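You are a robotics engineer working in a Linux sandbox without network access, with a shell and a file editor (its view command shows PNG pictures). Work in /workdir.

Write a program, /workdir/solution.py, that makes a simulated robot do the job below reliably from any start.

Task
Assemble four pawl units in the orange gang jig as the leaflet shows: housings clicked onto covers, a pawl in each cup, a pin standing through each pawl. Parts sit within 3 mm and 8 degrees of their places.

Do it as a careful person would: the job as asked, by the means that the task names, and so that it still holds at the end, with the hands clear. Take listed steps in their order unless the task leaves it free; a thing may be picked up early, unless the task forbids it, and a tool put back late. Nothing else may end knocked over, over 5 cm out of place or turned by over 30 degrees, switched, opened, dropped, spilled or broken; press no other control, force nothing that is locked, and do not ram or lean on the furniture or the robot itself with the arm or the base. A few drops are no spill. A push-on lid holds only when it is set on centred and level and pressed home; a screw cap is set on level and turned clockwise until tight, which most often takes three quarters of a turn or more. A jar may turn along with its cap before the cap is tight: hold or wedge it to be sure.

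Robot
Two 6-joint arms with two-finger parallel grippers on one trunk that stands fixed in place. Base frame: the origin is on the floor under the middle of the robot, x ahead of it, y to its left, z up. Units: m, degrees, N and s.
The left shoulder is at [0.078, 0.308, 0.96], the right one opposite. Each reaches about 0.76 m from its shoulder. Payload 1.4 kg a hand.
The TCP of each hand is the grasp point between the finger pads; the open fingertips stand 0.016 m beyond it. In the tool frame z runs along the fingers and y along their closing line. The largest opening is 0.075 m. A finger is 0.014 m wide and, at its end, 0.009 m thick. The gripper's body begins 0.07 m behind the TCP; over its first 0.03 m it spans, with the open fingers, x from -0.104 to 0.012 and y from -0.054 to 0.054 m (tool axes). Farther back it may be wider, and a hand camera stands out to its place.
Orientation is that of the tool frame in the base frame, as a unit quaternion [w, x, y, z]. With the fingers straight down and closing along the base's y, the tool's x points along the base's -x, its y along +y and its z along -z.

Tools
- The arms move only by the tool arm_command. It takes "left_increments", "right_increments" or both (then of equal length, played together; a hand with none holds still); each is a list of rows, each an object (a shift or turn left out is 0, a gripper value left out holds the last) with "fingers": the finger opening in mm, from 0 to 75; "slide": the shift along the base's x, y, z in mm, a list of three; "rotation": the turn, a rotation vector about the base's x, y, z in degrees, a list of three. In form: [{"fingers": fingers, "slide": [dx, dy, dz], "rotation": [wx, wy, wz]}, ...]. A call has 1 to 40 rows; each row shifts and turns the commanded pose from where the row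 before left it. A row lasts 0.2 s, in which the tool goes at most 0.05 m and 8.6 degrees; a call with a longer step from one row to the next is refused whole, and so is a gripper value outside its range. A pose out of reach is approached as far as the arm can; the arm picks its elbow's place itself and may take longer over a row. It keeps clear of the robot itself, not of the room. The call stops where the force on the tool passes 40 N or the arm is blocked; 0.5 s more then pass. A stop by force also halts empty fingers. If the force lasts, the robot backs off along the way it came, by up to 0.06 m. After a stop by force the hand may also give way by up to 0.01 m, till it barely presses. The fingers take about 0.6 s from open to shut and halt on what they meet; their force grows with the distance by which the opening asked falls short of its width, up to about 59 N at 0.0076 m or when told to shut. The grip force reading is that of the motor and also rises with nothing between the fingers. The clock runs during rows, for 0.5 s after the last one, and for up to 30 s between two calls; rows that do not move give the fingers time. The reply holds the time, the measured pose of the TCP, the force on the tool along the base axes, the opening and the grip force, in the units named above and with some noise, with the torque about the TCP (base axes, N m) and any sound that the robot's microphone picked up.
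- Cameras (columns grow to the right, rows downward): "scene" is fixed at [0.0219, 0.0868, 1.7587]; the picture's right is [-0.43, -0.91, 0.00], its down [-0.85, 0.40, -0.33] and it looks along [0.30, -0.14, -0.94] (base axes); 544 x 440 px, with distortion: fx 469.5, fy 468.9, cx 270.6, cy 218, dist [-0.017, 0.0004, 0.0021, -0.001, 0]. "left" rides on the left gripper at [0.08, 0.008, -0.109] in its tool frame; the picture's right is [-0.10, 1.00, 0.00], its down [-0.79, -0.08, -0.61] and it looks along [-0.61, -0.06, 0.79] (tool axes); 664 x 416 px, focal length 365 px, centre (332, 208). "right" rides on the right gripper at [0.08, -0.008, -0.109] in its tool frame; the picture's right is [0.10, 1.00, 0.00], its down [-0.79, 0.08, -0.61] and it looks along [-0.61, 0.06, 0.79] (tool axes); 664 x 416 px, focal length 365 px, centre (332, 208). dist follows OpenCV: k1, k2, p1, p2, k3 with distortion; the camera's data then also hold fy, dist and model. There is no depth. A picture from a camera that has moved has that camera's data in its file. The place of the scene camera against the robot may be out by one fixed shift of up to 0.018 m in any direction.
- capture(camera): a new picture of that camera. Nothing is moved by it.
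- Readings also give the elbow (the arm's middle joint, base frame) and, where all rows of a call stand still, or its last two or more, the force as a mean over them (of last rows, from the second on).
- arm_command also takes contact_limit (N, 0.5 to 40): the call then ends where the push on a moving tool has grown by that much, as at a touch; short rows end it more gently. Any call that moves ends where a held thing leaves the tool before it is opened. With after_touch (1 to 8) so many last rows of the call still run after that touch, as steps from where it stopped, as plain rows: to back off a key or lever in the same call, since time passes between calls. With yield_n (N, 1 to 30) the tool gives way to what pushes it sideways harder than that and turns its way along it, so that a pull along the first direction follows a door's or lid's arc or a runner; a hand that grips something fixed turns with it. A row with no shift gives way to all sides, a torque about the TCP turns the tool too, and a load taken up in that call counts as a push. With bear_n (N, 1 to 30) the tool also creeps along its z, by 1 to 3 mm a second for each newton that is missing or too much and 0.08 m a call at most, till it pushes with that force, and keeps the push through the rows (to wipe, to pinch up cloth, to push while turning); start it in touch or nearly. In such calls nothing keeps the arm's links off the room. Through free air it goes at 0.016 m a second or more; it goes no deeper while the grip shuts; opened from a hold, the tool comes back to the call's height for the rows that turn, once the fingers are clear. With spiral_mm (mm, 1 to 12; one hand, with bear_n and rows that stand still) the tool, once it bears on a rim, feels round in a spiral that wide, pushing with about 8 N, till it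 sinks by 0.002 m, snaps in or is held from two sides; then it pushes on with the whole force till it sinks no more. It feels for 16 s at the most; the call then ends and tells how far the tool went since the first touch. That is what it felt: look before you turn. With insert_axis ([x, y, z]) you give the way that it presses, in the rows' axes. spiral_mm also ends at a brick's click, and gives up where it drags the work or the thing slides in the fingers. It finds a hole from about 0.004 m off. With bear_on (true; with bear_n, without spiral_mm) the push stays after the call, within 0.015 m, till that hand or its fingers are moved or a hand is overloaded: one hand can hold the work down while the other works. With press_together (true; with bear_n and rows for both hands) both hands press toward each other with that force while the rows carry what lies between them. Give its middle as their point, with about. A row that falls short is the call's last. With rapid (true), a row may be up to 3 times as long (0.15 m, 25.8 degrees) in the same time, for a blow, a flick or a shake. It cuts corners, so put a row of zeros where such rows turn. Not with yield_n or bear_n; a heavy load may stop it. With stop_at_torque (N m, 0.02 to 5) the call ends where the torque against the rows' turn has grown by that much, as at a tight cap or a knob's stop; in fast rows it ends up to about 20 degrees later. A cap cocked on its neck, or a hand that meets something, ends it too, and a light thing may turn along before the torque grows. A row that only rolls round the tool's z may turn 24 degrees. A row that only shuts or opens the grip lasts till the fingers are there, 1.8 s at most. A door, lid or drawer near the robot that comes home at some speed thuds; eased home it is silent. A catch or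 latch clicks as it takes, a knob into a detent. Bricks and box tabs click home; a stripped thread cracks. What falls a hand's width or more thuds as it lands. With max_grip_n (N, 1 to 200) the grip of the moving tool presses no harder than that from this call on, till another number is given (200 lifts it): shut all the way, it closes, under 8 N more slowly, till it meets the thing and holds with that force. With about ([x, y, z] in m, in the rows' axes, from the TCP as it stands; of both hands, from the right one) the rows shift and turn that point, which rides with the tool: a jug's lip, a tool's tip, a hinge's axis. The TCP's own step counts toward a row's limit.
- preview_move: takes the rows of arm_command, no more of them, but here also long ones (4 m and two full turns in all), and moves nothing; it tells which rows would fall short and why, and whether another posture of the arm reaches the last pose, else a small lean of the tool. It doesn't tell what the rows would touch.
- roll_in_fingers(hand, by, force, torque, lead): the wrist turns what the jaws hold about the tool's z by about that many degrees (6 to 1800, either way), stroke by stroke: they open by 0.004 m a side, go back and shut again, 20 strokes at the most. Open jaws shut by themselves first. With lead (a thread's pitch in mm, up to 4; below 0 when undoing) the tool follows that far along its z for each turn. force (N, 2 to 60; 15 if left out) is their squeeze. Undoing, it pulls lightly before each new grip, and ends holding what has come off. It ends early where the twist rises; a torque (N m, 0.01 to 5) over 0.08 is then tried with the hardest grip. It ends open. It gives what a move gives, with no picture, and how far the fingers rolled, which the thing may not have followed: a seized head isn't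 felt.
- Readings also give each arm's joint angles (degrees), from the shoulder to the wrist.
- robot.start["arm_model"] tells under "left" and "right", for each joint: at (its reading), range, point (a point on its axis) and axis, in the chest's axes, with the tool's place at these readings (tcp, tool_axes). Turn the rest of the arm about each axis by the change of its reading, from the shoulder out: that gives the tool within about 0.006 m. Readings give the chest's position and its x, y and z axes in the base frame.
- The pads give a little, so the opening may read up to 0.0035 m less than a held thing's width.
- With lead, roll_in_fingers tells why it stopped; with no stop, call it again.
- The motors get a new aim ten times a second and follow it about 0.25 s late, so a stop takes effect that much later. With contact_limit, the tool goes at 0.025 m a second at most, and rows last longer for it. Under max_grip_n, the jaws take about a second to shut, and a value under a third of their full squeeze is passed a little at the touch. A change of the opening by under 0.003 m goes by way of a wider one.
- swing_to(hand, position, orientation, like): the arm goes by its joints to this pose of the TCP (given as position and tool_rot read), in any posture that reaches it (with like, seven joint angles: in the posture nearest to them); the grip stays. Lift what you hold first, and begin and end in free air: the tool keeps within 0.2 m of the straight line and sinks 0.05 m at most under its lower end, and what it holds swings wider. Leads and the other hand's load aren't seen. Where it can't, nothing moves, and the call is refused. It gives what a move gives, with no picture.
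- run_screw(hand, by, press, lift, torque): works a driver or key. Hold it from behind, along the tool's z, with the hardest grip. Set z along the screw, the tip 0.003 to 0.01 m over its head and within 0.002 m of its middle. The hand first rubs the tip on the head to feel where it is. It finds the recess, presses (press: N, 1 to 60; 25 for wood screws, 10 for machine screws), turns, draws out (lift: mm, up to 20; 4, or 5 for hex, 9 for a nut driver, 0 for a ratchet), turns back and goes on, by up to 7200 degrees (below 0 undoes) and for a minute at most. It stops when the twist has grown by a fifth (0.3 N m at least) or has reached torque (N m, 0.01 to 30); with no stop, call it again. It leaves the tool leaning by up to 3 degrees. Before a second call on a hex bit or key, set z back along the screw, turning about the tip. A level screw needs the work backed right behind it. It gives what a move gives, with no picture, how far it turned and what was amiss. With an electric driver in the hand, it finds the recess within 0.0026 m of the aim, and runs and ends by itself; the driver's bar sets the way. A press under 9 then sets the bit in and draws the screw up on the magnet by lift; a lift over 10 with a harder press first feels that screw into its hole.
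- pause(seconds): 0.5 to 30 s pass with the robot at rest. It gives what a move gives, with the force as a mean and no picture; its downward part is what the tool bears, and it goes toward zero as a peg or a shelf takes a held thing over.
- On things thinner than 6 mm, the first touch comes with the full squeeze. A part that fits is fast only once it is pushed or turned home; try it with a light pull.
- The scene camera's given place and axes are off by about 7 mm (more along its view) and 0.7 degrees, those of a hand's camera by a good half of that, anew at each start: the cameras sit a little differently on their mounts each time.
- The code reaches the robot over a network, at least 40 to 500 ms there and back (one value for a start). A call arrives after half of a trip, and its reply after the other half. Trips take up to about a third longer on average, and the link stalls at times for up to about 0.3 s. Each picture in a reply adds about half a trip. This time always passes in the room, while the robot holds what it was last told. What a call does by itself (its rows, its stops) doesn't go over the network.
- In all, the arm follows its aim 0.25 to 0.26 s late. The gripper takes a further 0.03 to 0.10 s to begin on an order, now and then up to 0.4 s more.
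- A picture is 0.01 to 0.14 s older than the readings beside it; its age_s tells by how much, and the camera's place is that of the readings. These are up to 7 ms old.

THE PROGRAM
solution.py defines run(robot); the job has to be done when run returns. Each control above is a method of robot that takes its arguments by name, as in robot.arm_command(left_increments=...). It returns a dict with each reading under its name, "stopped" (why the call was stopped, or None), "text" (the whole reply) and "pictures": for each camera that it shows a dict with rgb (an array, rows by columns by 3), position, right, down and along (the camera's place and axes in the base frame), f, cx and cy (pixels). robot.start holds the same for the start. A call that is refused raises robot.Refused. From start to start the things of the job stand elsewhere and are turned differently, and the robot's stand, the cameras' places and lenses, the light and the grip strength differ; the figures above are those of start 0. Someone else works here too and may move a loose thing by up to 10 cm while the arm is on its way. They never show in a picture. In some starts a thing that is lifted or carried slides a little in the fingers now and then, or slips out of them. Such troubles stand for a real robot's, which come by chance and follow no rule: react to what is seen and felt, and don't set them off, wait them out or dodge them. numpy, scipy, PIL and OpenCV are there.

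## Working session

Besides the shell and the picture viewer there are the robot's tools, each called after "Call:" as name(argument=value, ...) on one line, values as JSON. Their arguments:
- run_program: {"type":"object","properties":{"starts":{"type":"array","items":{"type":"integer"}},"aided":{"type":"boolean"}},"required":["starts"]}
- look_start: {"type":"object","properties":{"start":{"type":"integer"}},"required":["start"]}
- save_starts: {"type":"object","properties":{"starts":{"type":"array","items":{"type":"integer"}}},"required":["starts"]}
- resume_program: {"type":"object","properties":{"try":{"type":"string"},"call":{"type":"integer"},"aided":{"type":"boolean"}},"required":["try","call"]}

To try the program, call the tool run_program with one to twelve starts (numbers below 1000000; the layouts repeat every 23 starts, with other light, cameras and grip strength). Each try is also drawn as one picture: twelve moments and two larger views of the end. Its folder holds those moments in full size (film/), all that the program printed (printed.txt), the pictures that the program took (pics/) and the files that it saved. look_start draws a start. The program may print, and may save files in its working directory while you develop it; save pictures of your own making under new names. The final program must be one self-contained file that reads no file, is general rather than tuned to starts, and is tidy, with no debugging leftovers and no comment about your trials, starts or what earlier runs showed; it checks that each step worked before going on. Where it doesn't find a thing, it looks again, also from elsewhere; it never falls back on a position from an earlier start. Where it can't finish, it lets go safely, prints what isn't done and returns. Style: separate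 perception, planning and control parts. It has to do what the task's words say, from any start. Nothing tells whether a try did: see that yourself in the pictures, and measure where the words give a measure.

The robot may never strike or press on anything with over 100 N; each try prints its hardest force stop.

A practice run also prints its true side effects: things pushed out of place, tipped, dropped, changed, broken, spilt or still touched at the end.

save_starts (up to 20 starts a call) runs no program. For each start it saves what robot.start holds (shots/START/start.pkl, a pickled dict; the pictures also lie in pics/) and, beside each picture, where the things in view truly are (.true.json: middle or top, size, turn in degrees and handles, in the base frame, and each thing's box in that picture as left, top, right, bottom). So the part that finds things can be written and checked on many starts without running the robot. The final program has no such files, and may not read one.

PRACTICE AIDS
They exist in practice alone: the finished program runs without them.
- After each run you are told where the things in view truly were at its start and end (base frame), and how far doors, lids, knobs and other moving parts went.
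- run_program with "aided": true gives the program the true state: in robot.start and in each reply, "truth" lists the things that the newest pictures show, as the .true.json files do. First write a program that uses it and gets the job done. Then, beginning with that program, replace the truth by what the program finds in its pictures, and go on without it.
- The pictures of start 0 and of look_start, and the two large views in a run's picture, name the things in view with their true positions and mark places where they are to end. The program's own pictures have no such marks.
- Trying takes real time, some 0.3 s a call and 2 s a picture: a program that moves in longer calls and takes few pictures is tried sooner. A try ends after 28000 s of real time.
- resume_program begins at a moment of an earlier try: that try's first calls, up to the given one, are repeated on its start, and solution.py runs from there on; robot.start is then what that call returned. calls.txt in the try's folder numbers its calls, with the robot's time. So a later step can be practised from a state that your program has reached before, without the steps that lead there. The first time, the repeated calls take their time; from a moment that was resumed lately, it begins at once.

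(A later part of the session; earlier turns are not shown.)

```bash
cd /workdir && cat src/g_plan.py
```

```text
# ============================================================================
# Planning
# ============================================================================

FINGERTIP = 17.3
# The room that a finger takes up, as boxes (low corner, high corner) with y counted from its inner face.
FINGER_BOXES = (((-7, 0, 5.3), (7, 9, FINGERTIP)), ((-32.5, 0, -12.7), (8, 10.2, 5.3)), ((-74, 0, -60), (8, 26, -12.7)))
# The hand behind its fingers as rounded boxes (low corner, high corner, radius): palm, wrist, camera.
BULK = (((-104, -54, -100), (12, 54, -60), 3), ((-75, -25, -235), (-15, 25, -100), 30),
        ((20, -10, -122), (87, 10, -118), 26))
ROBOT_STAND = (190, 145)
DOWNWARD = np.diag([-1.0, 1, -1])
YAWS = turn(UP, np.arange(0, 360, 30) * DEG)
# Leans at which a part may be let go, and their costs. Up to 60 degrees a pawl falls onto its flat side.
LEANS = {0: 0, 12: 0.4, 24: 1.5, 34: 3, 44: 5, 52: 5, 59: 7, 100: 12, 115: 12, 180: 20}

Move = collections.namedtuple("Move", "side grasp goal direct")
Shove = collections.namedtuple("Shove", "side start end edge")


def hand_rotations(yaws, tilts):
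    """Tool axes with level pads; a positive tilt points the fingers away from the camera."""
    return turn(UP, np.multiply(yaws, DEG)) @ turn(LEFT, np.multiply(tilts, -DEG)) @ DOWNWARD


def box_distance(points, low, high):
    return np.linalg.norm(points - np.clip(points, low, high), axis=-1)


def finger_distance(points, width):
    """Distance of points in the tool's axes from the fingers."""
    folded = np.where(LEFT, np.abs(points) - width / 2, points)
    return np.min([box_distance(folded, low, high) for low, high in FINGER_BOXES], axis=0)


def hand_distance(points, width):
    boxes = [box_distance(points, low, high) - radius for low, high, radius in BULK]
    return np.min([finger_distance(points, width), *boxes], axis=0)


def hand_corners(width):
    """The hand's outermost points, each with a radius."""
    finger = np.vstack([grid(*zip(low, high), [0]) for low, high in FINGER_BOXES]) + (0, width / 2, 0, 0)
    table = np.vstack([finger, finger * (1, -1, 1, 1), *(grid(*zip(low, high), [r]) for low, high, r in BULK)])
    return table[:, :3], table[:, 3]


class Obstacles:
    """The bench, the wall on its right, the robot's own stand and the bodies that stand on the bench."""

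    def __init__(self, scene, ignore=()):
        self.bodies = [body for body in scene.standing() if body not in ignore]
        self.margins = [10 * (body.kind == "leaflet") for body in self.bodies]
        self.unseen_leaflet, self.wall = not scene.one("leaflet"), scene.bench()[0, 1] + 25

    def distance(self, points):
        """Distance of points from the nearest body or the stand."""
        nearest = np.linalg.norm(np.maximum(points[..., ::2] - ROBOT_STAND, 0), axis=-1)
        for body, margin in zip(self.bodies, self.margins):
            nearest = np.minimum(nearest, body.shape.distance(apply(inv(body.pose), points)) - margin)
        return nearest

    def clearance(self, tools, width, load=None):
        """How far the hand stays from everything at each pose, with the points of a load if given."""
        corners, radii = hand_corners(width)
        if load is not None:
            corners, radii = np.r_[corners, load], np.r_[radii, np.zeros(len(load))]
        corners = apply(tools, corners)
        distances = np.min([self.distance(corners), corners[..., 2], corners[..., 1] - self.wall], axis=0)
        if self.unseen_leaflet:
            distances = np.minimum(distances, np.maximum(550 - corners[..., 0], corners[..., 2] - 290))
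        nearest = (distances - radii).min(1)
        for body, margin in zip(self.bodies, self.margins):
            close = (body.shape.distance(apply(inv(body.pose), corners)) - radii).min(1) < 45
            if close.any():
                points = apply(inv(tools[close]) @ body.pose, body.shape.skin).astype(np.float32)
                nearest[close] = np.minimum(nearest[close], hand_distance(points, width).min(1) - margin)
        return nearest


def grasp_family(kind, width, line, yaws, tilts, depths, shifts, purchase):
    """Grasps that pinch a part along a line of contact.

    For each way of holding the hand and each depth of the fingertips beyond the line's middle, it
    keeps the sideways shift that covers the most of the line without touching the rest of the part.
    """
    line, skin = np.linspace(*line, 15), shape_of(kind).skin
    for yaw, tilt, depth in grid(yaws, tilts, depths):
        rotation = hand_rotations(yaw, tilt)
        poses = pose(line[7], rotation) @ pose(grid(shifts, [0], [depth - FINGERTIP]))
        points = apply(inv(poses), skin[np.linalg.norm(skin - line[7], axis=1) < width / 2 + 40])
        free = np.min([finger_distance(points, width + more).min(1) for more in (1.2, 6, 12)], axis=0) > 0.5
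        x, _, z = np.moveaxis(apply(inv(poses), line), -1, 0)
        inset = np.min([FINGERTIP - z, FINGER_BOXES[0][1][0] - np.abs(x)], axis=0)
        covered = free * ramp(inset, 0, 2).mean(1) * np.linalg.norm(line[-1] - line[0])
        best = np.argmax(covered - 0.01 * np.abs(shifts))
        if covered[best] > 0.35 * purchase:
            yield Grasp(poses[best], poses[best], width, line[7], 3 * max(0, 1 - covered[best] / purchase))


def corner_grasps(corner):
    """Grasps that pinch a corner of the pawl's plate flatwise, just clear of the hub."""
    for swing, shift, flip, roll in grid((-28, -14, 0, 14, 28), (-3.5, 0, 3.5), (1, -1), (0, 12, 24, 34)):
        outward = turn(UP, swing * DEG) @ unit(corner)
        purchase, sideways = corner @ outward - 4.8, np.cross(outward, UP)
        pinch = corner - purchase / 2 * outward + PAWL_PLATE / 2 * UP
        tool = pose((FINGERTIP - purchase / 2) * outward + shift * sideways,
                    np.c_[flip * sideways, flip * UP, -outward])
        yield Grasp(pose(pinch, turn(sideways, -roll * DEG)) @ tool, pose(pinch) @ tool, PAWL_PLATE, pinch,
                    2 * (4.8 - purchase) + abs(shift) / 4 + (roll / 28) ** 2)


def rim_grasps(corner, shifts):
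    """Grasps that take an overturned pawl across its plate, from a corner to the opposite edge."""
    middle, heading = 1.85 * unit(corner), angle_about(UP, LEFT, corner) / DEG
    return grasp_family("pawl", 15.4, (middle, middle + PAWL_PLATE * UP), (heading, heading + 180),
                        np.arange(132, 229, 8), (3, 4.5), shifts, 3)


@functools.cache
def grasps_of(kind):
    """All grasps of a kind of part, as one Grasp of arrays."""
    around, tilts, shifts = np.arange(0, 360, 15), np.arange(-32, 49, 8), np.arange(-8, 8.1, 1)
    if kind == "cover":
        rows = [*grasp_family(kind, 2 * BODY_RADIUS, ((0, 0, 12), (1, 0, 18)), (0, 180), tilts, (4, 6), shifts, 5.5),
                *(grasp._replace(cost=grasp.cost + 3) for grasp in grasp_family(
                    kind, 69.7, ((5.8, 0, 12), (5.8, 0, 17)), (90, 270), tilts, (5,), shifts, 4))]
    elif kind == "housing":
        rows = grasp_family(kind, 22.44, ((0, 0, 21), (0, 0, 34)), around, tilts, (3, 6), shifts, 11)
    elif kind == "pawl":
        rows = list(grasp_family(kind, 7.6, ((0, 0, 3.4), (0, 0, PAWL_HEIGHT)), around, np.arange(-56, 57, 8),
                                 (-0.3, 0.8, 1.8), shifts, 3.5))
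        for corner in np.array(PAWL_CORNERS):
            rows += [*corner_grasps(corner), *rim_grasps(corner, shifts)]
    else:
        rows = grasp_family(kind, 4.92, ((0, 0, PIN_LENGTH - 2), (0, 0, PIN_LENGTH)), around, (-8, 0, 8, 16),
                            (4.5,), shifts, 2)
    return Grasp(*map(np.array, zip(*rows)))


def approach_width(width):
    return min(75, width + (8 if width < 10 else 16))


def release_width(width):
    return min(75, width + (3.6 if width < 4 else 6 if width < 10 else 9))


def reach_costs(rig, tools):
    """What it costs to work at tool poses; infinite where the arm cannot, or cannot lift from there."""
    costs = np.full(tools.shape[:-2], np.inf)
    upright = (tools[..., 2, 2] < -0.6) & (rig.outward * tools[..., 1, 3] > -200)
    slack = np.minimum(*(rig.chain.slack(rig.rough_postures(raised(tools[upright], lift))) for lift in (0, 60)))
    lean = np.arccos(np.clip(-tools[upright][:, 2, 2], -1, 1)) / DEG
    costs[upright] = np.where(slack > 2.5, (lean / 28) ** 2 + (np.maximum(11 - slack, 0) / 5) ** 2, np.inf)
    return costs


def shun_costs(side, tools, shunned):
    """The cost of tool poses that are like earlier ones, given as (side, pose), from which nothing came."""
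    costs = np.zeros(len(tools))
    for other, tool in shunned:
        offsets = inv(tool) @ tools
        costs += 2.5 * (other == side) * (np.linalg.norm(offsets[:, :3, 3], axis=1) < 15) \
            * (np.linalg.norm(rotvec(offsets), axis=1) < 12 * DEG)
    return costs


class Router:
    """Finds the cheapest way to bring a part to one of some goals, at once or by way of a set-down."""

    SET_DOWN = 4.0

    def __init__(self, scene, part, start, goals, goal_costs, stages=(), shunned=()):
        self.rigs, self.obstacles = scene.rigs, Obstacles(scene, [part])
        self.grasps = grasps_of(part.kind)
        self.count, self.goal_costs = len(self.grasps.pose), np.reshape(goal_costs, (-1, 1))
        self.places = np.array([start, *goals, *stages])
        self.goals, self.stages = slice(1, 1 + len(goals)), slice(1 + len(goals), None)
        self.costs = np.full((len(self.places), len(SIDES) * self.count), np.inf)
        self.checked = np.zeros((len(self.places), self.count), bool)
        self.own = np.tile(self.grasps.cost, len(SIDES))
        tools = start @ self.grasps.pose
        self.costs[0] = np.hstack([reach_costs(self.rigs[side], tools) + shun_costs(side, tools, shunned)
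                                   for side in SIDES])
        self._estimate(self.goals)

    def _estimate(self, rows):
        tools = self.places[rows, None] @ self.grasps.settled
        self.costs[rows] = np.hstack([reach_costs(self.rigs[side], tools) for side in SIDES])

    def _check(self, place, ranking):
        """Adds the cost of tight clearance to the likeliest grasps at a place that are still unchecked."""
        ranking = np.where(self.checked[place], np.inf, ranking.reshape(len(SIDES), -1).min(0))
        batch = np.argsort(ranking)[:12]
        for width in set(self.grasps.width[batch]):
            chosen = batch[np.isfinite(ranking[batch]) & (self.grasps.width[batch] == width)]
            if len(chosen):
                tools = self.places[place] @ (self.grasps.settled if place else self.grasps.pose)[chosen]
                opened = approach_width(width) if place == 0 else release_width(width)
                room = np.min([self.obstacles.clearance(raised(tools, lift), opening) for lift, opening
                               in ((0, width), (0, opened), (8, opened), (22, opened))], axis=0)
                self.costs[place].reshape(len(SIDES), -1)[:, chosen] += \
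                    np.where(room > 0.3, 3 * np.exp(-np.maximum(room, 0) / 1.5), np.inf)
                self.checked[place, chosen] = True

    def _legs(self, staged):
        """The cheapest route by the present estimates: its cost, and its legs as (from, to, option)."""
        picking, placing = self.costs[0] + self.own, self.costs[self.goals] + self.goal_costs
        goal, option = np.unravel_index(np.argmin(picking + placing), placing.shape)
        best = picking[option] + placing[goal, option], [(0, 1 + goal, option)]
        if staged:
            there, onward = picking + self.costs[self.stages], self.costs[self.stages] + self.own + placing.min(0)
            distances = np.linalg.norm(self.places[self.stages, None, :3, 3] - self.places[:2, :3, 3], axis=2)
            totals = there.min(1) + np.minimum(onward.min(1), 50 + distances[:, 1] / 20) + distances.sum(1) / 400
            stage = np.argmin(totals)
            if totals[stage] + self.SET_DOWN < best[0]:
                place, option = self.stages.start + stage, onward[stage].argmin()
                legs = [(0, place, there[stage].argmin()), (place, 1 + placing[:, option].argmin(), option)]
                best = totals[stage] + self.SET_DOWN, legs[:1 + (onward[stage].min() < 50)]
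        return best

    def _search(self, staged):
        for _ in range(400):
            cost, legs = self._legs(staged)
            unchecked = [(place, start, end) for start, end, option in legs for place in (start, end)
                         if not self.checked[place, option % self.count]]
            if not np.isfinite(cost) or not unchecked:
                return cost, legs
            place, start, end = unchecked[0]
            self._check(place, self.costs[start] + self.costs[end] + self.own)
        return np.inf, []

    def first_move(self):
        """The route's first move, which is `direct` if it ends on a goal; None if there is no way."""
        cost, legs = self._search(False)
        if cost > self.SET_DOWN + 2 and len(self.places) > self.stages.start:
            self._estimate(self.stages)
            cost, legs = self._search(True)
        if not np.isfinite(cost):
            return None
        _, end, option = legs[0]
        side, grasp = divmod(option, self.count)
        return Move(SIDES[side], Grasp(*(field[grasp] for field in self.grasps)), self.places[end], end < self.goals.stop)


def free_spots(scene, part, count):
    """Bare places on the bench, spread evenly."""
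    (near, right), (_, left) = scene.bench()
    spots = grid(np.arange(near + 65, 620, 12), np.arange(right + 150, left - 150, 12), [9])
    room = Obstacles(scene, [part]).distance(spots) - part.shape.radius
    merit, chosen = np.where(room > 6, np.minimum(room, 45), 0), []
    while merit.any() and len(chosen) < count:
        chosen.append(spots[np.argmax(merit - spots[:, 0] / 30 - 1e3 * (merit == 0))] * (1, 1, 0))
        merit[np.linalg.norm(spots[:, :2] - chosen[-1][:2], axis=1) < 55] = 0
    return np.reshape(chosen, (-1, 3))


def resting_poses(part, spots, rotations):
    """The part turned in each way, with its middle over each spot and its lowest point on the table."""
    frames = pose(rotation=rotations)
    middles = apply(frames, part.shape.middle[None])[:, 0]
    middles[:, 2] = apply(frames, part.shape.corners)[..., 2].min(1)
    return pose(spots[:, None] - middles, rotations).reshape(-1, 4, 4)


def spare_places(scene, part):
    """Where a part can be left upright for a while: a pin in the rack, the others on the bare table."""
    if part.kind != "pin":
        return resting_poses(part, free_spots(scene, part, 14), YAWS)
    feet = apply(scene.one("rack").pose, grid([0], SLOTS, [RACK_FLOOR]))
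    feet = feet[Obstacles(scene, [part]).distance(feet + (PIN_LENGTH - 2) * UP) > 4]
    return pose(feet[:, None], YAWS).reshape(-1, 4, 4)


def leaning_places(scene, part, near, tops, most):
    """Poses and their costs in which a part can be let go over the bare table near a point.

    They lean by up to `most` degrees, such that one of the part's own directions `tops` comes toward upright.
    """
    spots = free_spots(scene, part, 14)
    spots = spots[np.argsort(np.linalg.norm(spots - near, axis=1) + spots[:, 0])[:4]]
    leans, drops = [lean for lean in LEANS if lean <= most], np.array([0, 2.5])
    rotations = YAWS[:, None, None] @ [turn(unit(np.cross(top, UP)), np.multiply(leans, DEG)) for top in tops]
    places = raised(resting_poses(part, spots, rotations.reshape(-1, 3, 3))[:, None], drops).reshape(-1, 4, 4)
    return places, np.resize(np.add.outer([LEANS[lean] for lean in leans], 1.5 * drops), len(places))


def plan_move(scene, part, goals, goal_costs, shunned):
    """The next move toward a goal. A tipped part, other than a pin, is first stood up on the bare table."""
    tilt = tilt_of(part.pose)
    if tilt < 12 or part.kind == "pin":
        return Router(scene, part, part.pose, goals, goal_costs, spare_places(scene, part), shunned).first_move()
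    tops = [part.pose[2, :3]] if tilt < 150 else [LEFT, -LEFT]
    places, costs = leaning_places(scene, part, part.middle, tops, tilt + 8 if part.small else 12)
    move = Router(scene, part, part.pose, places, costs, (), shunned).first_move()
    return move and move._replace(direct=False)


def plan_shove(scene, pawl, shunned, swerves=(-18, 0, 18), depth=3.2):
    """A stroke of the shut fingers that meets a pawl `depth` under its top; None if there is no room for one.

    With no swerve it runs toward the flat side, onto which it tips a lying pawl. The hand leans
    into the stroke, so that the hub can rise behind the fingers' leading edge.
    """
    corners, obstacles = apply(pawl.pose, pawl.shape.corners), Obstacles(scene, [pawl])
    top = corners[corners[:, 2] > corners[:, 2].max() - 1].mean(0)
    heading = np.arctan2(-pawl.pose[1, 2], -pawl.pose[0, 2]) / DEG
    options = []
    for swerve, lean, face in grid(swerves, (16, 22, 28), (90, 180, 270)):
        way, upright = turn(UP, (heading + swerve) * DEG) @ AHEAD, hand_rotations(heading + swerve + face, 0)
        edge = way @ upright * FINGER_BOXES[0][1] + FINGERTIP * UP
        stroke = top - depth * UP + np.outer(np.linspace(-9, 15, 5), way)
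        tools = pose(stroke, turn(np.cross(UP, way), lean * DEG) @ upright) @ pose(-edge)
        landing = (top + np.outer((7, 12, 17), way)) * (1, 1, 0) + (corners[:, 2].min() + 6) * UP
        if obstacles.distance(landing).min() > 4:
            for side, rig in scene.rigs.items():
                cost = reach_costs(rig, tools).max() + shun_costs(side, tools[:1], shunned)[0]
                options.append((cost + abs(swerve) / 20 + (28 - lean) / 5, side, tools, edge))
    for cost, side, tools, edge in sorted(options, key=lambda option: option[0]):
        if np.isfinite(cost) and obstacles.clearance(np.r_[tools, raised(tools[::4], 20)], 0).min() > 1:
            return Shove(side, tools[0], tools[-1], edge)
    return None


def tool_for(rig, place):
    """The tool pose at which the hand has its load at a place, or at each of many."""
    return place @ inv(rig.held.pose) @ rig.hand.pose


def load_pose(rig):
    return rig.camera() @ rig.held.pose


def foot_of(rig):
    """The origin of what the hand holds, in the tool's axes."""
    return (inv(rig.hand.pose) @ rig.held.pose)[:3, 3]


def stroke_after(place):
    """How the open fingers go sideways to lay a pawl flat that they have let go in a steep pose."""
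    return -16 * unit(place[:3, 2] * (1, 1, 0)) * (40 < tilt_of(place) < 80)


def plan_release(scene, rig, places, costs):
    """The number of the cheapest place at which the hand can leave its load as it lies; None if there is none."""
    tools, obstacles = tool_for(rig, places), Obstacles(scene)
    costs = costs + reach_costs(rig, tools)
    for index in np.argsort(costs)[:min(150, np.isfinite(costs).sum())]:
        way = pose([np.zeros(3), *(stroke_after(places[index]) + np.outer((0, 8, 22), UP))]) @ tools[index]
        if obstacles.clearance(way, release_width(rig.grasp.width - 0.8)).min() > 0:
            return index
    return None


def plan_set_down(scene, rig, wanted):
    """Where the hand can leave its load for a while: at the wanted place or else a spare one; None if nowhere."""
    def choices():
        if wanted is not None:
            yield wanted[None], 0
        here, places = rig.tool()[:3, 3], spare_places(scene, rig.held)
        yield places, np.linalg.norm(places[:, :3, 3] - here, axis=1) / 100
        yield leaning_places(scene, rig.held, here, [-tool_for(rig, np.eye(4))[:3, 2]], 180)

    for places, costs in choices():
        index = plan_release(scene, rig, places, costs)
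        if index is not None:
            return places[index]
    return None


def way_points(rig, tool):
    """Poses over a tool pose, some of them drawn back toward the arm's shoulder."""
    back = unit((rig.chain.points[0] - tool[:3, 3]) * (1, 1, 0))
    retreats, heights = grid((0, 40, 110), (90, 115, 150, 200)).T
    return rig.within_limits(pose(np.outer(retreats, back)) @ raised(tool, np.maximum(heights - tool[2, 3], 0)))


def plan_transit(scene, rig, goal):
    """Tool poses by way of which the hand gets to a goal, lifting as little as is safe; None if there are none."""
    obstacles, start = Obstacles(scene), rig.tool()
    load = apply(inv(rig.hand.pose) @ rig.held.pose, thinned(rig.held.shape.skin, 8)) if rig.held else None
    ends = obstacles.clearance(np.array([start, goal]), rig.width, load)

    def are_clear(tools):
        distances = np.linalg.norm(tools[:, None, :3, 3] - [start[:3, 3], goal[:3, 3]], axis=2)
        return obstacles.clearance(tools, rig.width, load) >= np.minimum(12, (ends - 1 + 0.15 * distances).min(1))

    @functools.cache
    def is_open(first, second):
        return are_clear(rig.rough_tools(np.linspace(postures[first], postures[second], 13))).all()

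    vias = np.array([*way_points(rig, start), *way_points(rig, goal), pose((330, 180 * rig.outward, 240), DOWNWARD)])
    vias = vias[rig.chain.slack(rig.rough_postures(vias)) > 1]
    tools = np.array([start, goal, *vias[are_clear(vias)]])
    postures, steps, low = rig.rough_postures(tools), tools[:, None, :3, 3] - tools[:, :3, 3], tools[:, 2, 3] < 82
    lengths = 30 + np.linalg.norm(steps, axis=2) + 50 * np.linalg.norm(postures[:, None] - postures, axis=2)
    lengths[(low[:, None] | low) & (np.linalg.norm(steps[..., :2], axis=2) > 42)] = np.inf
    while rig.chain.slack(postures[1]) > 1:
        previous, route = dijkstra(lengths, indices=0, return_predecessors=True)[1], [1]
        if previous[1] < 0:
            break
        while route[0]:
            route.insert(0, previous[route[0]])
        blocked = next((leg for leg in zip(route, route[1:]) if not is_open(*leg)), None)
        if blocked is None:
            return tools[route[1:]]
        lengths[blocked] = np.inf
    return None


def parking_pose(scene, rig):
    """A high pose on the arm's own side."""
    return pose((270, np.clip(450 * rig.outward, *(scene.bench()[:, 1] + (125, -100))), 240), DOWNWARD)


def plan_view(scene, rig, target, distance, yaw=0, tilt=0, avoid=()):
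    """The cost and the tool pose of a view of a point, as near as may be to a wanted yaw and tilt.

    The point shows just above the fingertips. Directions near those in `avoid` cost more.
    """
    options = grid(np.arange(-150, 151, 15), np.arange(-30, 41, 10), distance * np.array([1, 1.15, 1.35, 1.7]))
    rotations = hand_rotations(options[:, 0], options[:, 1])
    camera = inv(rig.hand.pose)
    sight = rotations @ camera[:3, :3] @ unit((0, -0.29, 1))
    tools = pose(target - options[:, 2:] * sight - rotations @ camera[:3, 3], rotations)
    slack = rig.chain.slack(rig.rough_postures(tools))
    costs = ((options[:, 0] - yaw) / 40) ** 2 + ((options[:, 1] - tilt) / 20) ** 2 \
        + 6 * (options[:, 2] / distance - 1) + (np.maximum(10 - slack, 0) / 5) ** 2
    for direction in avoid:
        costs += 6 * ramp(sight @ direction, np.cos(28 * DEG), 1)
    costs[slack < 3] = np.inf
    obstacles = Obstacles(scene)
    for batch in np.array_split(np.argsort(costs)[:np.isfinite(costs).sum()], 30):
        if len(batch):
            rays = target - np.linspace(25, 120, 20)[:, None] * sight[batch, None]
            room = np.min([obstacles.clearance(tools[batch], width) for width in (rig.width, 40, 75)], axis=0)
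            good = (room > 14) & (obstacles.distance(rays).min(1) > 4)
            if good.any():
                return costs[batch[good][0]], tools[batch[good][0]]
    return np.inf, None
```

```bash
cd /workdir && cat src/h_arm.py src/i_job.py src/j_hands.py
```

```text
# ============================================================================
# Control
# ============================================================================

class Trouble(Exception):
    """A step did not work out; the job goes on from what is seen next."""


class Lag:
    """How far each joint rests behind its command: a bias, a share of its load, and its friction."""

    def __init__(self):
        self.terms = np.tile([0, 0, 0.25 * DEG], (6, 1))
        self.cov = np.tile(np.diag([0.4, 0.1, 0.15]) ** 2 * DEG ** 2, (6, 1, 1))

    def predict(self, causes):
        return (self.terms * causes).sum(1)

    def doubt(self, degrees):
        self.cov[:, 0, 0] += (degrees * DEG) ** 2

    def learn(self, causes, lags):
        leverage = np.einsum("jab,jb->ja", self.cov, causes)
        gains = leverage / ((leverage * causes).sum(1, keepdims=True) + (0.1 * DEG) ** 2) * np.abs(causes[:, 2:])
        self.terms += gains * np.clip(lags - self.predict(causes), -DEG, DEG)[:, None]
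        self.cov -= gains[:, :, None] * leverage[:, None]
        self.cov[:, 2, 2] += (0.02 * DEG) ** 2


class Arm:
    """Moves one hand to true poses, making up for the soft joints."""

    def __init__(self, robot, scene, side):
        self.robot, self.scene, self.side, self.rig = robot, scene, side, scene.rigs[side]
        self.aim = self.sent = tool_pose(robot.start, side)
        self.lag, self.parked, self.snaps, self.gripped = Lag(), False, 0, 0.0

    def command(self, rows, **options):
        try:
            reply = self.robot.arm_command(**{self.side + "_increments": rows}, **options)
        except self.robot.Refused as refusal:
            self.aim = self.sent
            raise Trouble("a move was refused: %s" % refusal) from refusal
        self.sent = self.aim
        self.rig.follow(tool_pose(reply, self.side))
        self.rig.open_to(1000 * reply[self.side + "_width"])
        self.snaps += "snap" in reply["text"]
        if reply["stopped"]:
            self.aim = self.sent = tool_pose(reply, self.side)
            self.lag.doubt(0.5)
            raise Trouble("the arm was stopped: %s" % reply["stopped"])
        return reply

    def lost_hold(self):
        return self.rig.width < max(self.gripped - 2.5, 0.9)

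    def look(self):
        return self.scene.observe(self.side, self.robot.capture(camera=self.side)["pictures"][self.side])

    def eased(self):
        """The commanded pose that leaves each joint where it is, in the middle of its friction."""
        chain, joints = self.rig.chain, self.rig.joints
        return chain.forward(joints + self.lag.predict(np.c_[np.ones(6), chain.loads(joints), np.zeros(6)]))

    def fingers(self, width, **options):
        self.command(self.rows_to(self.eased()) + [{"fingers": float(width)}], **options)

    def path(self, end, straight, pace):
        """Postures from here to `end` that start and stop gently, at most `pace` millimetres apart."""
        chain, start = self.rig.chain, self.rig.joints
        first, last = chain.forward(start), chain.forward(end)
        for count in itertools.count(3):
            shares = np.sin(np.linspace(0, np.pi / 2, count + 1))[:, None] ** 2
            postures = start + shares * (end - start)
            if straight:
                turns = Rotation.from_rotvec(shares * rotvec(inv(first) @ last)).as_matrix()
                line = chain.inverse(pose(first[:3, 3] + shares * (last - first)[:3, 3], first[:3, :3] @ turns))
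                postures += np.nan_to_num(line - line[0] - shares * (line[-1] - line[0]))
            tools = chain.forward(postures)
            steps = inv(tools[:-1]) @ tools[1:]
            if np.linalg.norm(steps[:, :3, 3], axis=1).max() < pace \
                    and np.linalg.norm(rotvec(steps), axis=1).max() < min(7.2, pace / 3) * DEG:
                return postures[1:]

    def move(self, tool, straight=True, pace=15, touching=False):
        """Goes to a pose. A move that may end `touching` something tells nothing of the joints' lag."""
        chain, start, end = self.rig.chain, self.rig.joints, self.rig.posture(tool)
        if not chain.slack(end) > 0.5:
            raise Trouble("a pose is out of reach")
        directions = np.sign(end - start) * (np.abs(end - start) > 0.04 * DEG)
        rows, self.parked = [], False
        for posture in self.path(end, straight, pace):
            causes = np.c_[np.ones(6), chain.loads(posture), directions]
            commanded = posture + self.lag.predict(causes)
            rows += self.rows_to(chain.forward(commanded))
        for first in range(0, len(rows), 39):
            reply = self.command(rows[first:first + 39] + [{}])
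        self.lag.doubt(0.02 + 0.004 * np.linalg.norm(end - start) / DEG)
        if not touching:
            self.lag.learn(causes, commanded - self.rig.joints)
        return reply

    def rows_to(self, aim):
        """Rows that take the commanded pose to a new one, in the robot's own smallest steps."""
        slide, rotation = (aim - self.aim)[:3, 3], rotvec(aim @ inv(self.aim)) / DEG
        count = int(max(np.linalg.norm(slide) / 49, np.linalg.norm(rotation) / 8.5)) + 1
        slide, rotation = np.round(slide / count, 1), np.round(rotation / count, 2)
        self.aim = pose(self.aim[:3, 3] + count * slide, rot(count * rotation * DEG) @ self.aim[:3, :3])
        return [{"slide": slide.tolist(), "rotation": rotation.tolist()} for _ in range(count)]

    def shift(self, offset, rows=1):
        """Shifts the commanded pose as it stands, so that each joint keeps its lag."""
        self.command([row for _ in range(rows) for row in self.rows_to(pose(offset / rows) @ self.aim)])

    def creep(self, tool, point, across, along):
        """Nudges a point of the tool to within `across` and `along` the vertical of where a pose has it.

        It sinks only while it is nearly on line. Returns whether it got there; where something
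        holds it up, it stays in light touch with that.
        """
        target, lowest, stalled = apply(tool, point), np.inf, 0.0
        for _ in range(45):
            miss = target - apply(self.rig.tool(), point)
            off = np.linalg.norm(miss[:2])
            if off < across and abs(miss[2]) < along:
                return True
            if -miss[2] < lowest - 0.9 or miss[2] > -along:
                lowest, stalled = -miss[2], 0.0
            if stalled > 6.5:
                self.shift(3.5 * UP, 2)
                break
            step = np.r_[unit(miss[:2]) * np.clip(0.5 * off, 0.5, 1) * (off > 0.7 * across),
                         np.sign(miss[2]) * np.clip(0.5 * abs(miss[2]), 0.5, 1.4) * (abs(miss[2]) > along)]
            strain = (apply(self.aim, point) - apply(self.eased(), point))[:2]
            wound = np.linalg.norm(strain + step[:2]) > max(5, np.linalg.norm(strain))
            if step[2] < 0 and (wound or stalled > 2.5):
                step = -1.4 * UP
            elif step[2] < 0 and off > across + 0.5:
                step[2] = 0
            elif wound:
                break
            self.shift(step)
            stalled -= min(step[2], 0)
        return False

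    def travel(self, tool, fingers=None):
        """Goes to a pose over and around whatever is in the way."""
        tools = plan_transit(self.scene, self.rig, tool)
        if tools is None:
            raise Trouble("no clear way was found")
        for waypoint in tools:
            far = np.linalg.norm((waypoint - self.rig.tool())[:2, 3]) > 10 or apart(waypoint, self.rig.tool())[1] > 5
            self.move(waypoint, not far, 42 if far else 25)
        if fingers is not None and abs(fingers - self.rig.width) > 1:
            self.fingers(fingers)

    def park(self):
        if not self.parked:
            self.travel(parking_pose(self.scene, self.rig))
            self.parked = True


class Lookout:
    """Takes the cameras to where they are needed, and finds things."""

    # The hand's yaw and tilt for a series of pictures from different directions.
    ANGLES = ((0, -10), (50, 10), (-50, 10), (0, 25), (85, -5), (-85, -5), (25, 0))

    def __init__(self, robot):
        self.scene = Scene(robot.start)
        self.arms = {side: Arm(robot, self.scene, side) for side in SIDES}
        self.leads, self.rounds = collections.defaultdict(list), 0

    def use(self, side):
        """An arm, once the other one is out of its way."""
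        for other in self.arms.values():
            if other.side != side:
                other.park()
        return self.arms[side]

    def view(self, target, distance, **wishes):
        """A picture of a point, by whichever arm can take it best; None if neither can."""
        plans = {side: plan_view(self.scene, rig, target, distance, **wishes) for side, rig in self.scene.rigs.items()}
        side = min(plans, key=lambda side: plans[side][0] + 3 * self.arms[side].parked
                   - self.scene.rigs[side].outward * target[1] / 100)
        return self.view_from(side, plans[side][1])

    def view_from(self, side, tool):
        if tool is None:
            return None
        arm = self.use(side)
        if plan_transit(self.scene, arm.rig, tool) is None:
            return None
        arm.travel(tool, fingers=75)
        return arm.look()

    def close_views(self, target, distance, count, first=0):
        """Pictures of a point from several directions."""
        views = []
        for yaw, tilt in np.roll(self.ANGLES, -first, 0)[:count]:
            seen_along = [unit(target - view.pose[:3, 3]) for view in views]
            views += filter(None, [self.view(target, distance, yaw=yaw, tilt=tilt, avoid=seen_along)])
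        return views

    def lacks(self, *kinds):
        return any(len(self.scene.all(kind)) < (len(STATIONS) if kind in PARTS else 1) for kind in kinds)

    def sweep(self, places, distance, yaw=0, kinds=None):
        """Looks at places (x, y to the arm's own side) with each arm; given kinds, only while one is lacking."""
        for side, rig in self.scene.rigs.items():
            for x, y in places:
                if kinds is None or self.lacks(*kinds):
                    target = np.array([x, rig.outward * y, 0])
                    view = self.view_from(side, plan_view(self.scene, rig, target, distance, rig.outward * yaw)[1])
                    if view:
                        discover(self.scene, view)

    def survey(self):
        """Finds the fixtures, covers and housings, and notes where the small parts should be."""
        scene = self.scene
        for arm in self.arms.values():
            discover(scene, arm.look())
        self.sweep(((340, 380), (340, 60), (480, 120), (500, 380), (660, 330), (660, 60)), 340)
        if not scene.one("leaflet"):
            discover_leaflet(scene, scene.views)
        self.search_bench("jig", "strip", "rack", "cover", "housing")
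        if self.lacks("jig", "strip", "rack"):
            raise Trouble("the jig, the pawls' strip or the pins' rack was not found")
        self.leads["pawl"] = [apply(scene.one("strip").pose, (-5, y, 10)) for y in (-40, 40)]
        for y in SLOTS:
            scene.put_on(Body("pin", None), scene.one("rack"), flat_pose(0, y, RACK_FLOOR), spread(0.3, (1.5, 1.5, 0)))

    def search_bench(self, *kinds):
        for yaw in (-40, 40):
            self.sweep(grid((300, 450, 600, 740), (0, 220, 440)), 280, yaw + 15 * (self.rounds % 3), kinds)

    def search_around(self, kind, place):
        if kind == "pawl":
            discover_pawls(self.scene, self.close_views(place, 185, 3, self.rounds), place, 110)
        elif kind == "pin":
            discover_pins(self.scene, self.close_views(place, 185, 2, self.rounds))
        else:
            for yaw, tilt in np.roll(self.ANGLES, -self.rounds, 0)[:3]:
                view = self.lacks(kind) and self.view(place * (1, 1, 0), 300, yaw=yaw, tilt=tilt)
                if view:
                    discover(self.scene, view)

    def search(self, kind, widely):
        """Looks for the unknown parts of a kind where they were last seen or should be, or else all over."""
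        leads, self.leads[kind] = self.leads[kind], []
        for place in leads:
            if self.lacks(kind):
                self.search_around(kind, place)
        if not (widely and self.lacks(kind)):
            return
        self.rounds += 1
        if kind == "pawl":
            strip, jig = self.scene.one("strip"), self.scene.one("jig")
            places = [*grid(range(290, 720, 140), range(-420, 600, 140), [10]), jig.pose[:3, 3] + 26 * UP]
            places.sort(key=lambda place: np.linalg.norm(place - [strip.middle, *leads][-1]))
            for place in [*leads, *apply(strip.pose, grid([0], SLOTS, [10])), *places]:
                if self.lacks(kind):
                    self.search_around(kind, place)
        elif kind == "pin":
            for place in apply(self.scene.one("rack").pose, grid([0], SLOTS, [20])):
                if self.lacks(kind):
                    self.search_around(kind, place)
        else:
            self.search_bench(kind)

    def lose(self, part):
        """Forgets a part, and notes where to look for it."""
        self.leads[part.kind].append(part.middle if part.middle[2] < 70 else part.middle * (1, 1, 0) + 10 * UP)
        self.scene.forget(part)

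    def check_doubts(self):
        """Has a good look at each loose part that the latest pictures did not show where it was."""
        for part in [part for part in self.scene.standing() if part.loose and part.misses > 1]:
            views = self.close_views(part.middle, 185 if part.small else 260, 2)
            if views and not any(view.scores.get(part, (0, 0))[0] > part.least_share + 0.1 for view in views):
                self.lose(part)
            part.misses = 0


class Handler:
    """Picks parts up and sets them down, steering by the hand's camera."""

    HOVER = {"cover": 45, "housing": 45, "pawl": 32, "pin": 32}
    GRIP = {"cover": 25, "housing": 30, "pawl": 25, "pin": 45}
    # Where a part is aimed on each try, in millimetres along and across the pads.
    SEARCH = ((0, 0), (0, 0), (0.9, 0), (-0.9, 0), (0, 0.7), (0, -0.7), (1.7, 0), (-1.7, 0), (0, 0))

    def __init__(self, lookout):
        self.lookout, self.scene = lookout, lookout.scene

    def watch(self, arm, touched=(), force=0.3):
        """Takes a picture, allowing that the load and the bodies that it may have touched have moved."""
        if arm.rig.held:
            if arm.lost_hold():
                raise Trouble("the %s has left the fingers" % arm.rig.held.kind)
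            self.scene.stir(arm.rig, force * np.array([0.3, 0.1, 0.3]), force * np.array([0.5, 1.5, 0.5]))
        for body in touched:
            self.scene.belief.loosen(body, force ** 2 * spread(0.6, (1.2, 1.2, 4 if body.small else 2)))
        return arm.look()

    def steer(self, arm, wanted, point, across, along, touched=()):
        """Brings a point of the tool to where `wanted`, the tool's pose by the newest picture, has it."""
        for _ in range(4):
            miss = apply(arm.rig.tool(), point) - apply(wanted(), point)
            if np.linalg.norm(miss[:2]) < across and abs(miss[2]) < along:
                return
            free = arm.creep(wanted(), point, 0.8 * across, 0.8 * along)
            self.watch(arm, touched)
            if not free:
                return

    def confirm(self, arm, part):
        """Takes a picture, which must show a part where it is thought to be."""
        share, length = arm.look().scores.get(part, (0, 0))
        if share < part.least_share and length > 30:
            self.lookout.lose(part)
            raise Trouble("a %s is not where it was" % part.kind)

    def grip(self, part, move, suits=lambda rig: True):
        """Closes the hand on a part, and does so again while the grip is shallow or isn't one that `suits`."""
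        arm = self.lookout.use(move.side)
        rig, opening = arm.rig, approach_width(move.grasp.width)

        def grasp(lift=0):
            return raised(part.pose @ move.grasp.pose, lift)

        arm.travel(grasp(self.HOVER[part.kind]), opening)
        self.confirm(arm, part)
        for last_try in (False, False, True):
            arm.move(grasp(12 if part.small else 18), pace=7)
            self.confirm(arm, part)
            arm.move(grasp(3 if part.small else 1.5), pace=7)
            arm.look()
            self.steer(arm, grasp, FINGERTIP * UP, *((1.3, 1.0) if part.small else (1.8, 1.6)))
            arm.fingers(0, max_grip_n=self.GRIP[part.kind])
            rig.unsettle(0.3)
            if rig.width > 1 and abs(rig.width - move.grasp.width + 1) < (2.2 if part.small else 3.5):
                self.scene.grab(rig, part, move.grasp)
                arm.gripped = rig.width
                self.watch(arm)
                shortfall = -(inv(move.grasp.settled) @ tool_for(rig, np.eye(4)))[2, 3]
                if last_try or shortfall < (2 if part.small else 3.5) and suits(rig):
                    return arm
                self.scene.let_go(rig, 0.5, 2)
            self.scene.belief.loosen(part, spread(0.7, 2))
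            arm.fingers(opening)
        raise Trouble("the fingers did not get hold of a %s" % part.kind)

    def lift(self, arm, height):
        arm.move(arm.rig.within_limits(raised(arm.rig.tool(), height)), pace=8)

    def pick(self, part, move, suits):
        arm = self.grip(part, move, suits)
        self.lift(arm, self.HOVER[part.kind])
        self.watch(arm)
        return arm

    def line_up(self, arm, place, across, touched):
        """Brings the load to the pose that `place` gives by the newest picture."""
        rig = arm.rig
        if apart(tool_for(rig, place()), rig.tool())[0] > 30:
            arm.travel(tool_for(rig, raised(place(), 22)))
            self.watch(arm, touched)
        arm.move(tool_for(rig, raised(place(), 1)), pace=7)
        self.watch(arm, touched)
        self.steer(arm, lambda: tool_for(rig, place()), foot_of(rig), across, 2, touched)

    def sink(self, arm, place, across, touched):
        """Lowers the load to a pose, or till it touches, and looks."""
        rig = arm.rig
        if rig.held.small:
            arm.creep(tool_for(rig, place), foot_of(rig), across, 0.7)
        else:
            arm.move(tool_for(rig, raised(place, -1.5)), pace=4, touching=True)
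        rig.unsettle(0.5)
        self.watch(arm, touched, 1)

    def aims(self, arm, tries):
        """Small shifts of a pose, one for each try."""
        for offset in self.SEARCH[:tries]:
            yield pose(arm.rig.tool()[:3, :2] @ offset * (1, 1, 0) * (1 if arm.rig.held.small else 1.5))

    def lower(self, arm, place, entry, across, play, touched=(), tries=6):
        """Lines the load up at the height `entry` over its place, and brings it down to within `play` of that."""
        for shift in self.aims(arm, tries):
            self.line_up(arm, lambda: shift @ raised(place(), entry), across, touched)
            self.sink(arm, shift @ place(), across, touched)
            height = (load_pose(arm.rig) - place())[2, 3]
            if height < play and tilt_of(inv(place()) @ load_pose(arm.rig)) < 8:
                return True
            self.lift(arm, max(entry - height, 0) + 6)
            self.watch(arm, touched, 1)
        return False

    def thread(self, arm, place, pawl, housing):
        """Leads a pin through a pawl's bore, and with the pawl on into the hole in the cup's floor."""
        rig, mouth, touched = arm.rig, SEATS["pawl"] + PAWL_HEIGHT - SEATS["pin"], (pawl, housing)

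        def bore(height):
            return pose(0.75 * (apply(pawl.pose, PAWL_HEIGHT * UP) - place()[:3, 3]) * (1, 1, 0) + height * UP) @ place()

        def foot():
            return (inv(place()) @ load_pose(rig))[:3, 3]

        def entered():
            return foot()[2] < mouth - 3 and np.hypot(*foot()[:2]) < 5

        for shift in self.aims(arm, len(self.SEARCH)):
            if not entered():
                self.line_up(arm, lambda: shift @ bore(mouth + 4), 0.8, touched)
                self.sink(arm, shift @ bore(mouth - 5.5), 0.8, touched)
            if entered():
                self.steer(arm, lambda: tool_for(rig, shift @ raised(place(), mouth - 6)), foot_of(rig), 0.7, 2.2,
                           touched)
                self.sink(arm, shift @ raised(place(), -0.8), 0.7, touched)
                if foot()[2] < 2.5:
                    return True
            self.lift(arm, 4.5)
            self.watch(arm, touched, 1)
        return False

    def press(self, arm):
        """Bears down on the load, and harder as long as it hasn't snapped home."""
        rest, snaps = arm.aim, arm.snaps
        for needed, depth in ((True, 13), (True, 13), (False, 12), (False, 10)):
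            if needed or arm.snaps == snaps:
                arm.shift(-depth * UP, 6)
        arm.shift((rest - arm.aim)[:3, 3], 4)

    def release(self, arm, stroke=np.zeros(3)):
        """Opens the hand, and draws it up and away, after a stroke if one is given."""
        rig, part = arm.rig, arm.rig.held
        self.scene.let_go(rig, 1, 3)
        arm.fingers(release_width(rig.grasp.width) + 2 * (part.kind == "pin"))
        rig.unsettle(0.3)
        if stroke.any():
            arm.move(pose(stroke - 1.5 * UP) @ rig.tool(), pace=3, touching=True)
        self.lift(arm, self.HOVER[part.kind])

    def shove(self, pawl, stroke):
        arm, planned = self.lookout.use(stroke.side), pawl.middle

        def at(tool, lift=0):
            return pose(pawl.middle - planned + lift * UP) @ tool

        arm.travel(at(stroke.start, 30), 0)
        self.confirm(arm, pawl)
        arm.move(at(stroke.start, 3), pace=7)
        arm.look()
        self.steer(arm, lambda: at(stroke.start), stroke.edge, 2, 0.9)
        self.lookout.lose(pawl)
        arm.shift((stroke.end - stroke.start)[:3, 3], 8)
        self.lift(arm, 30)
```

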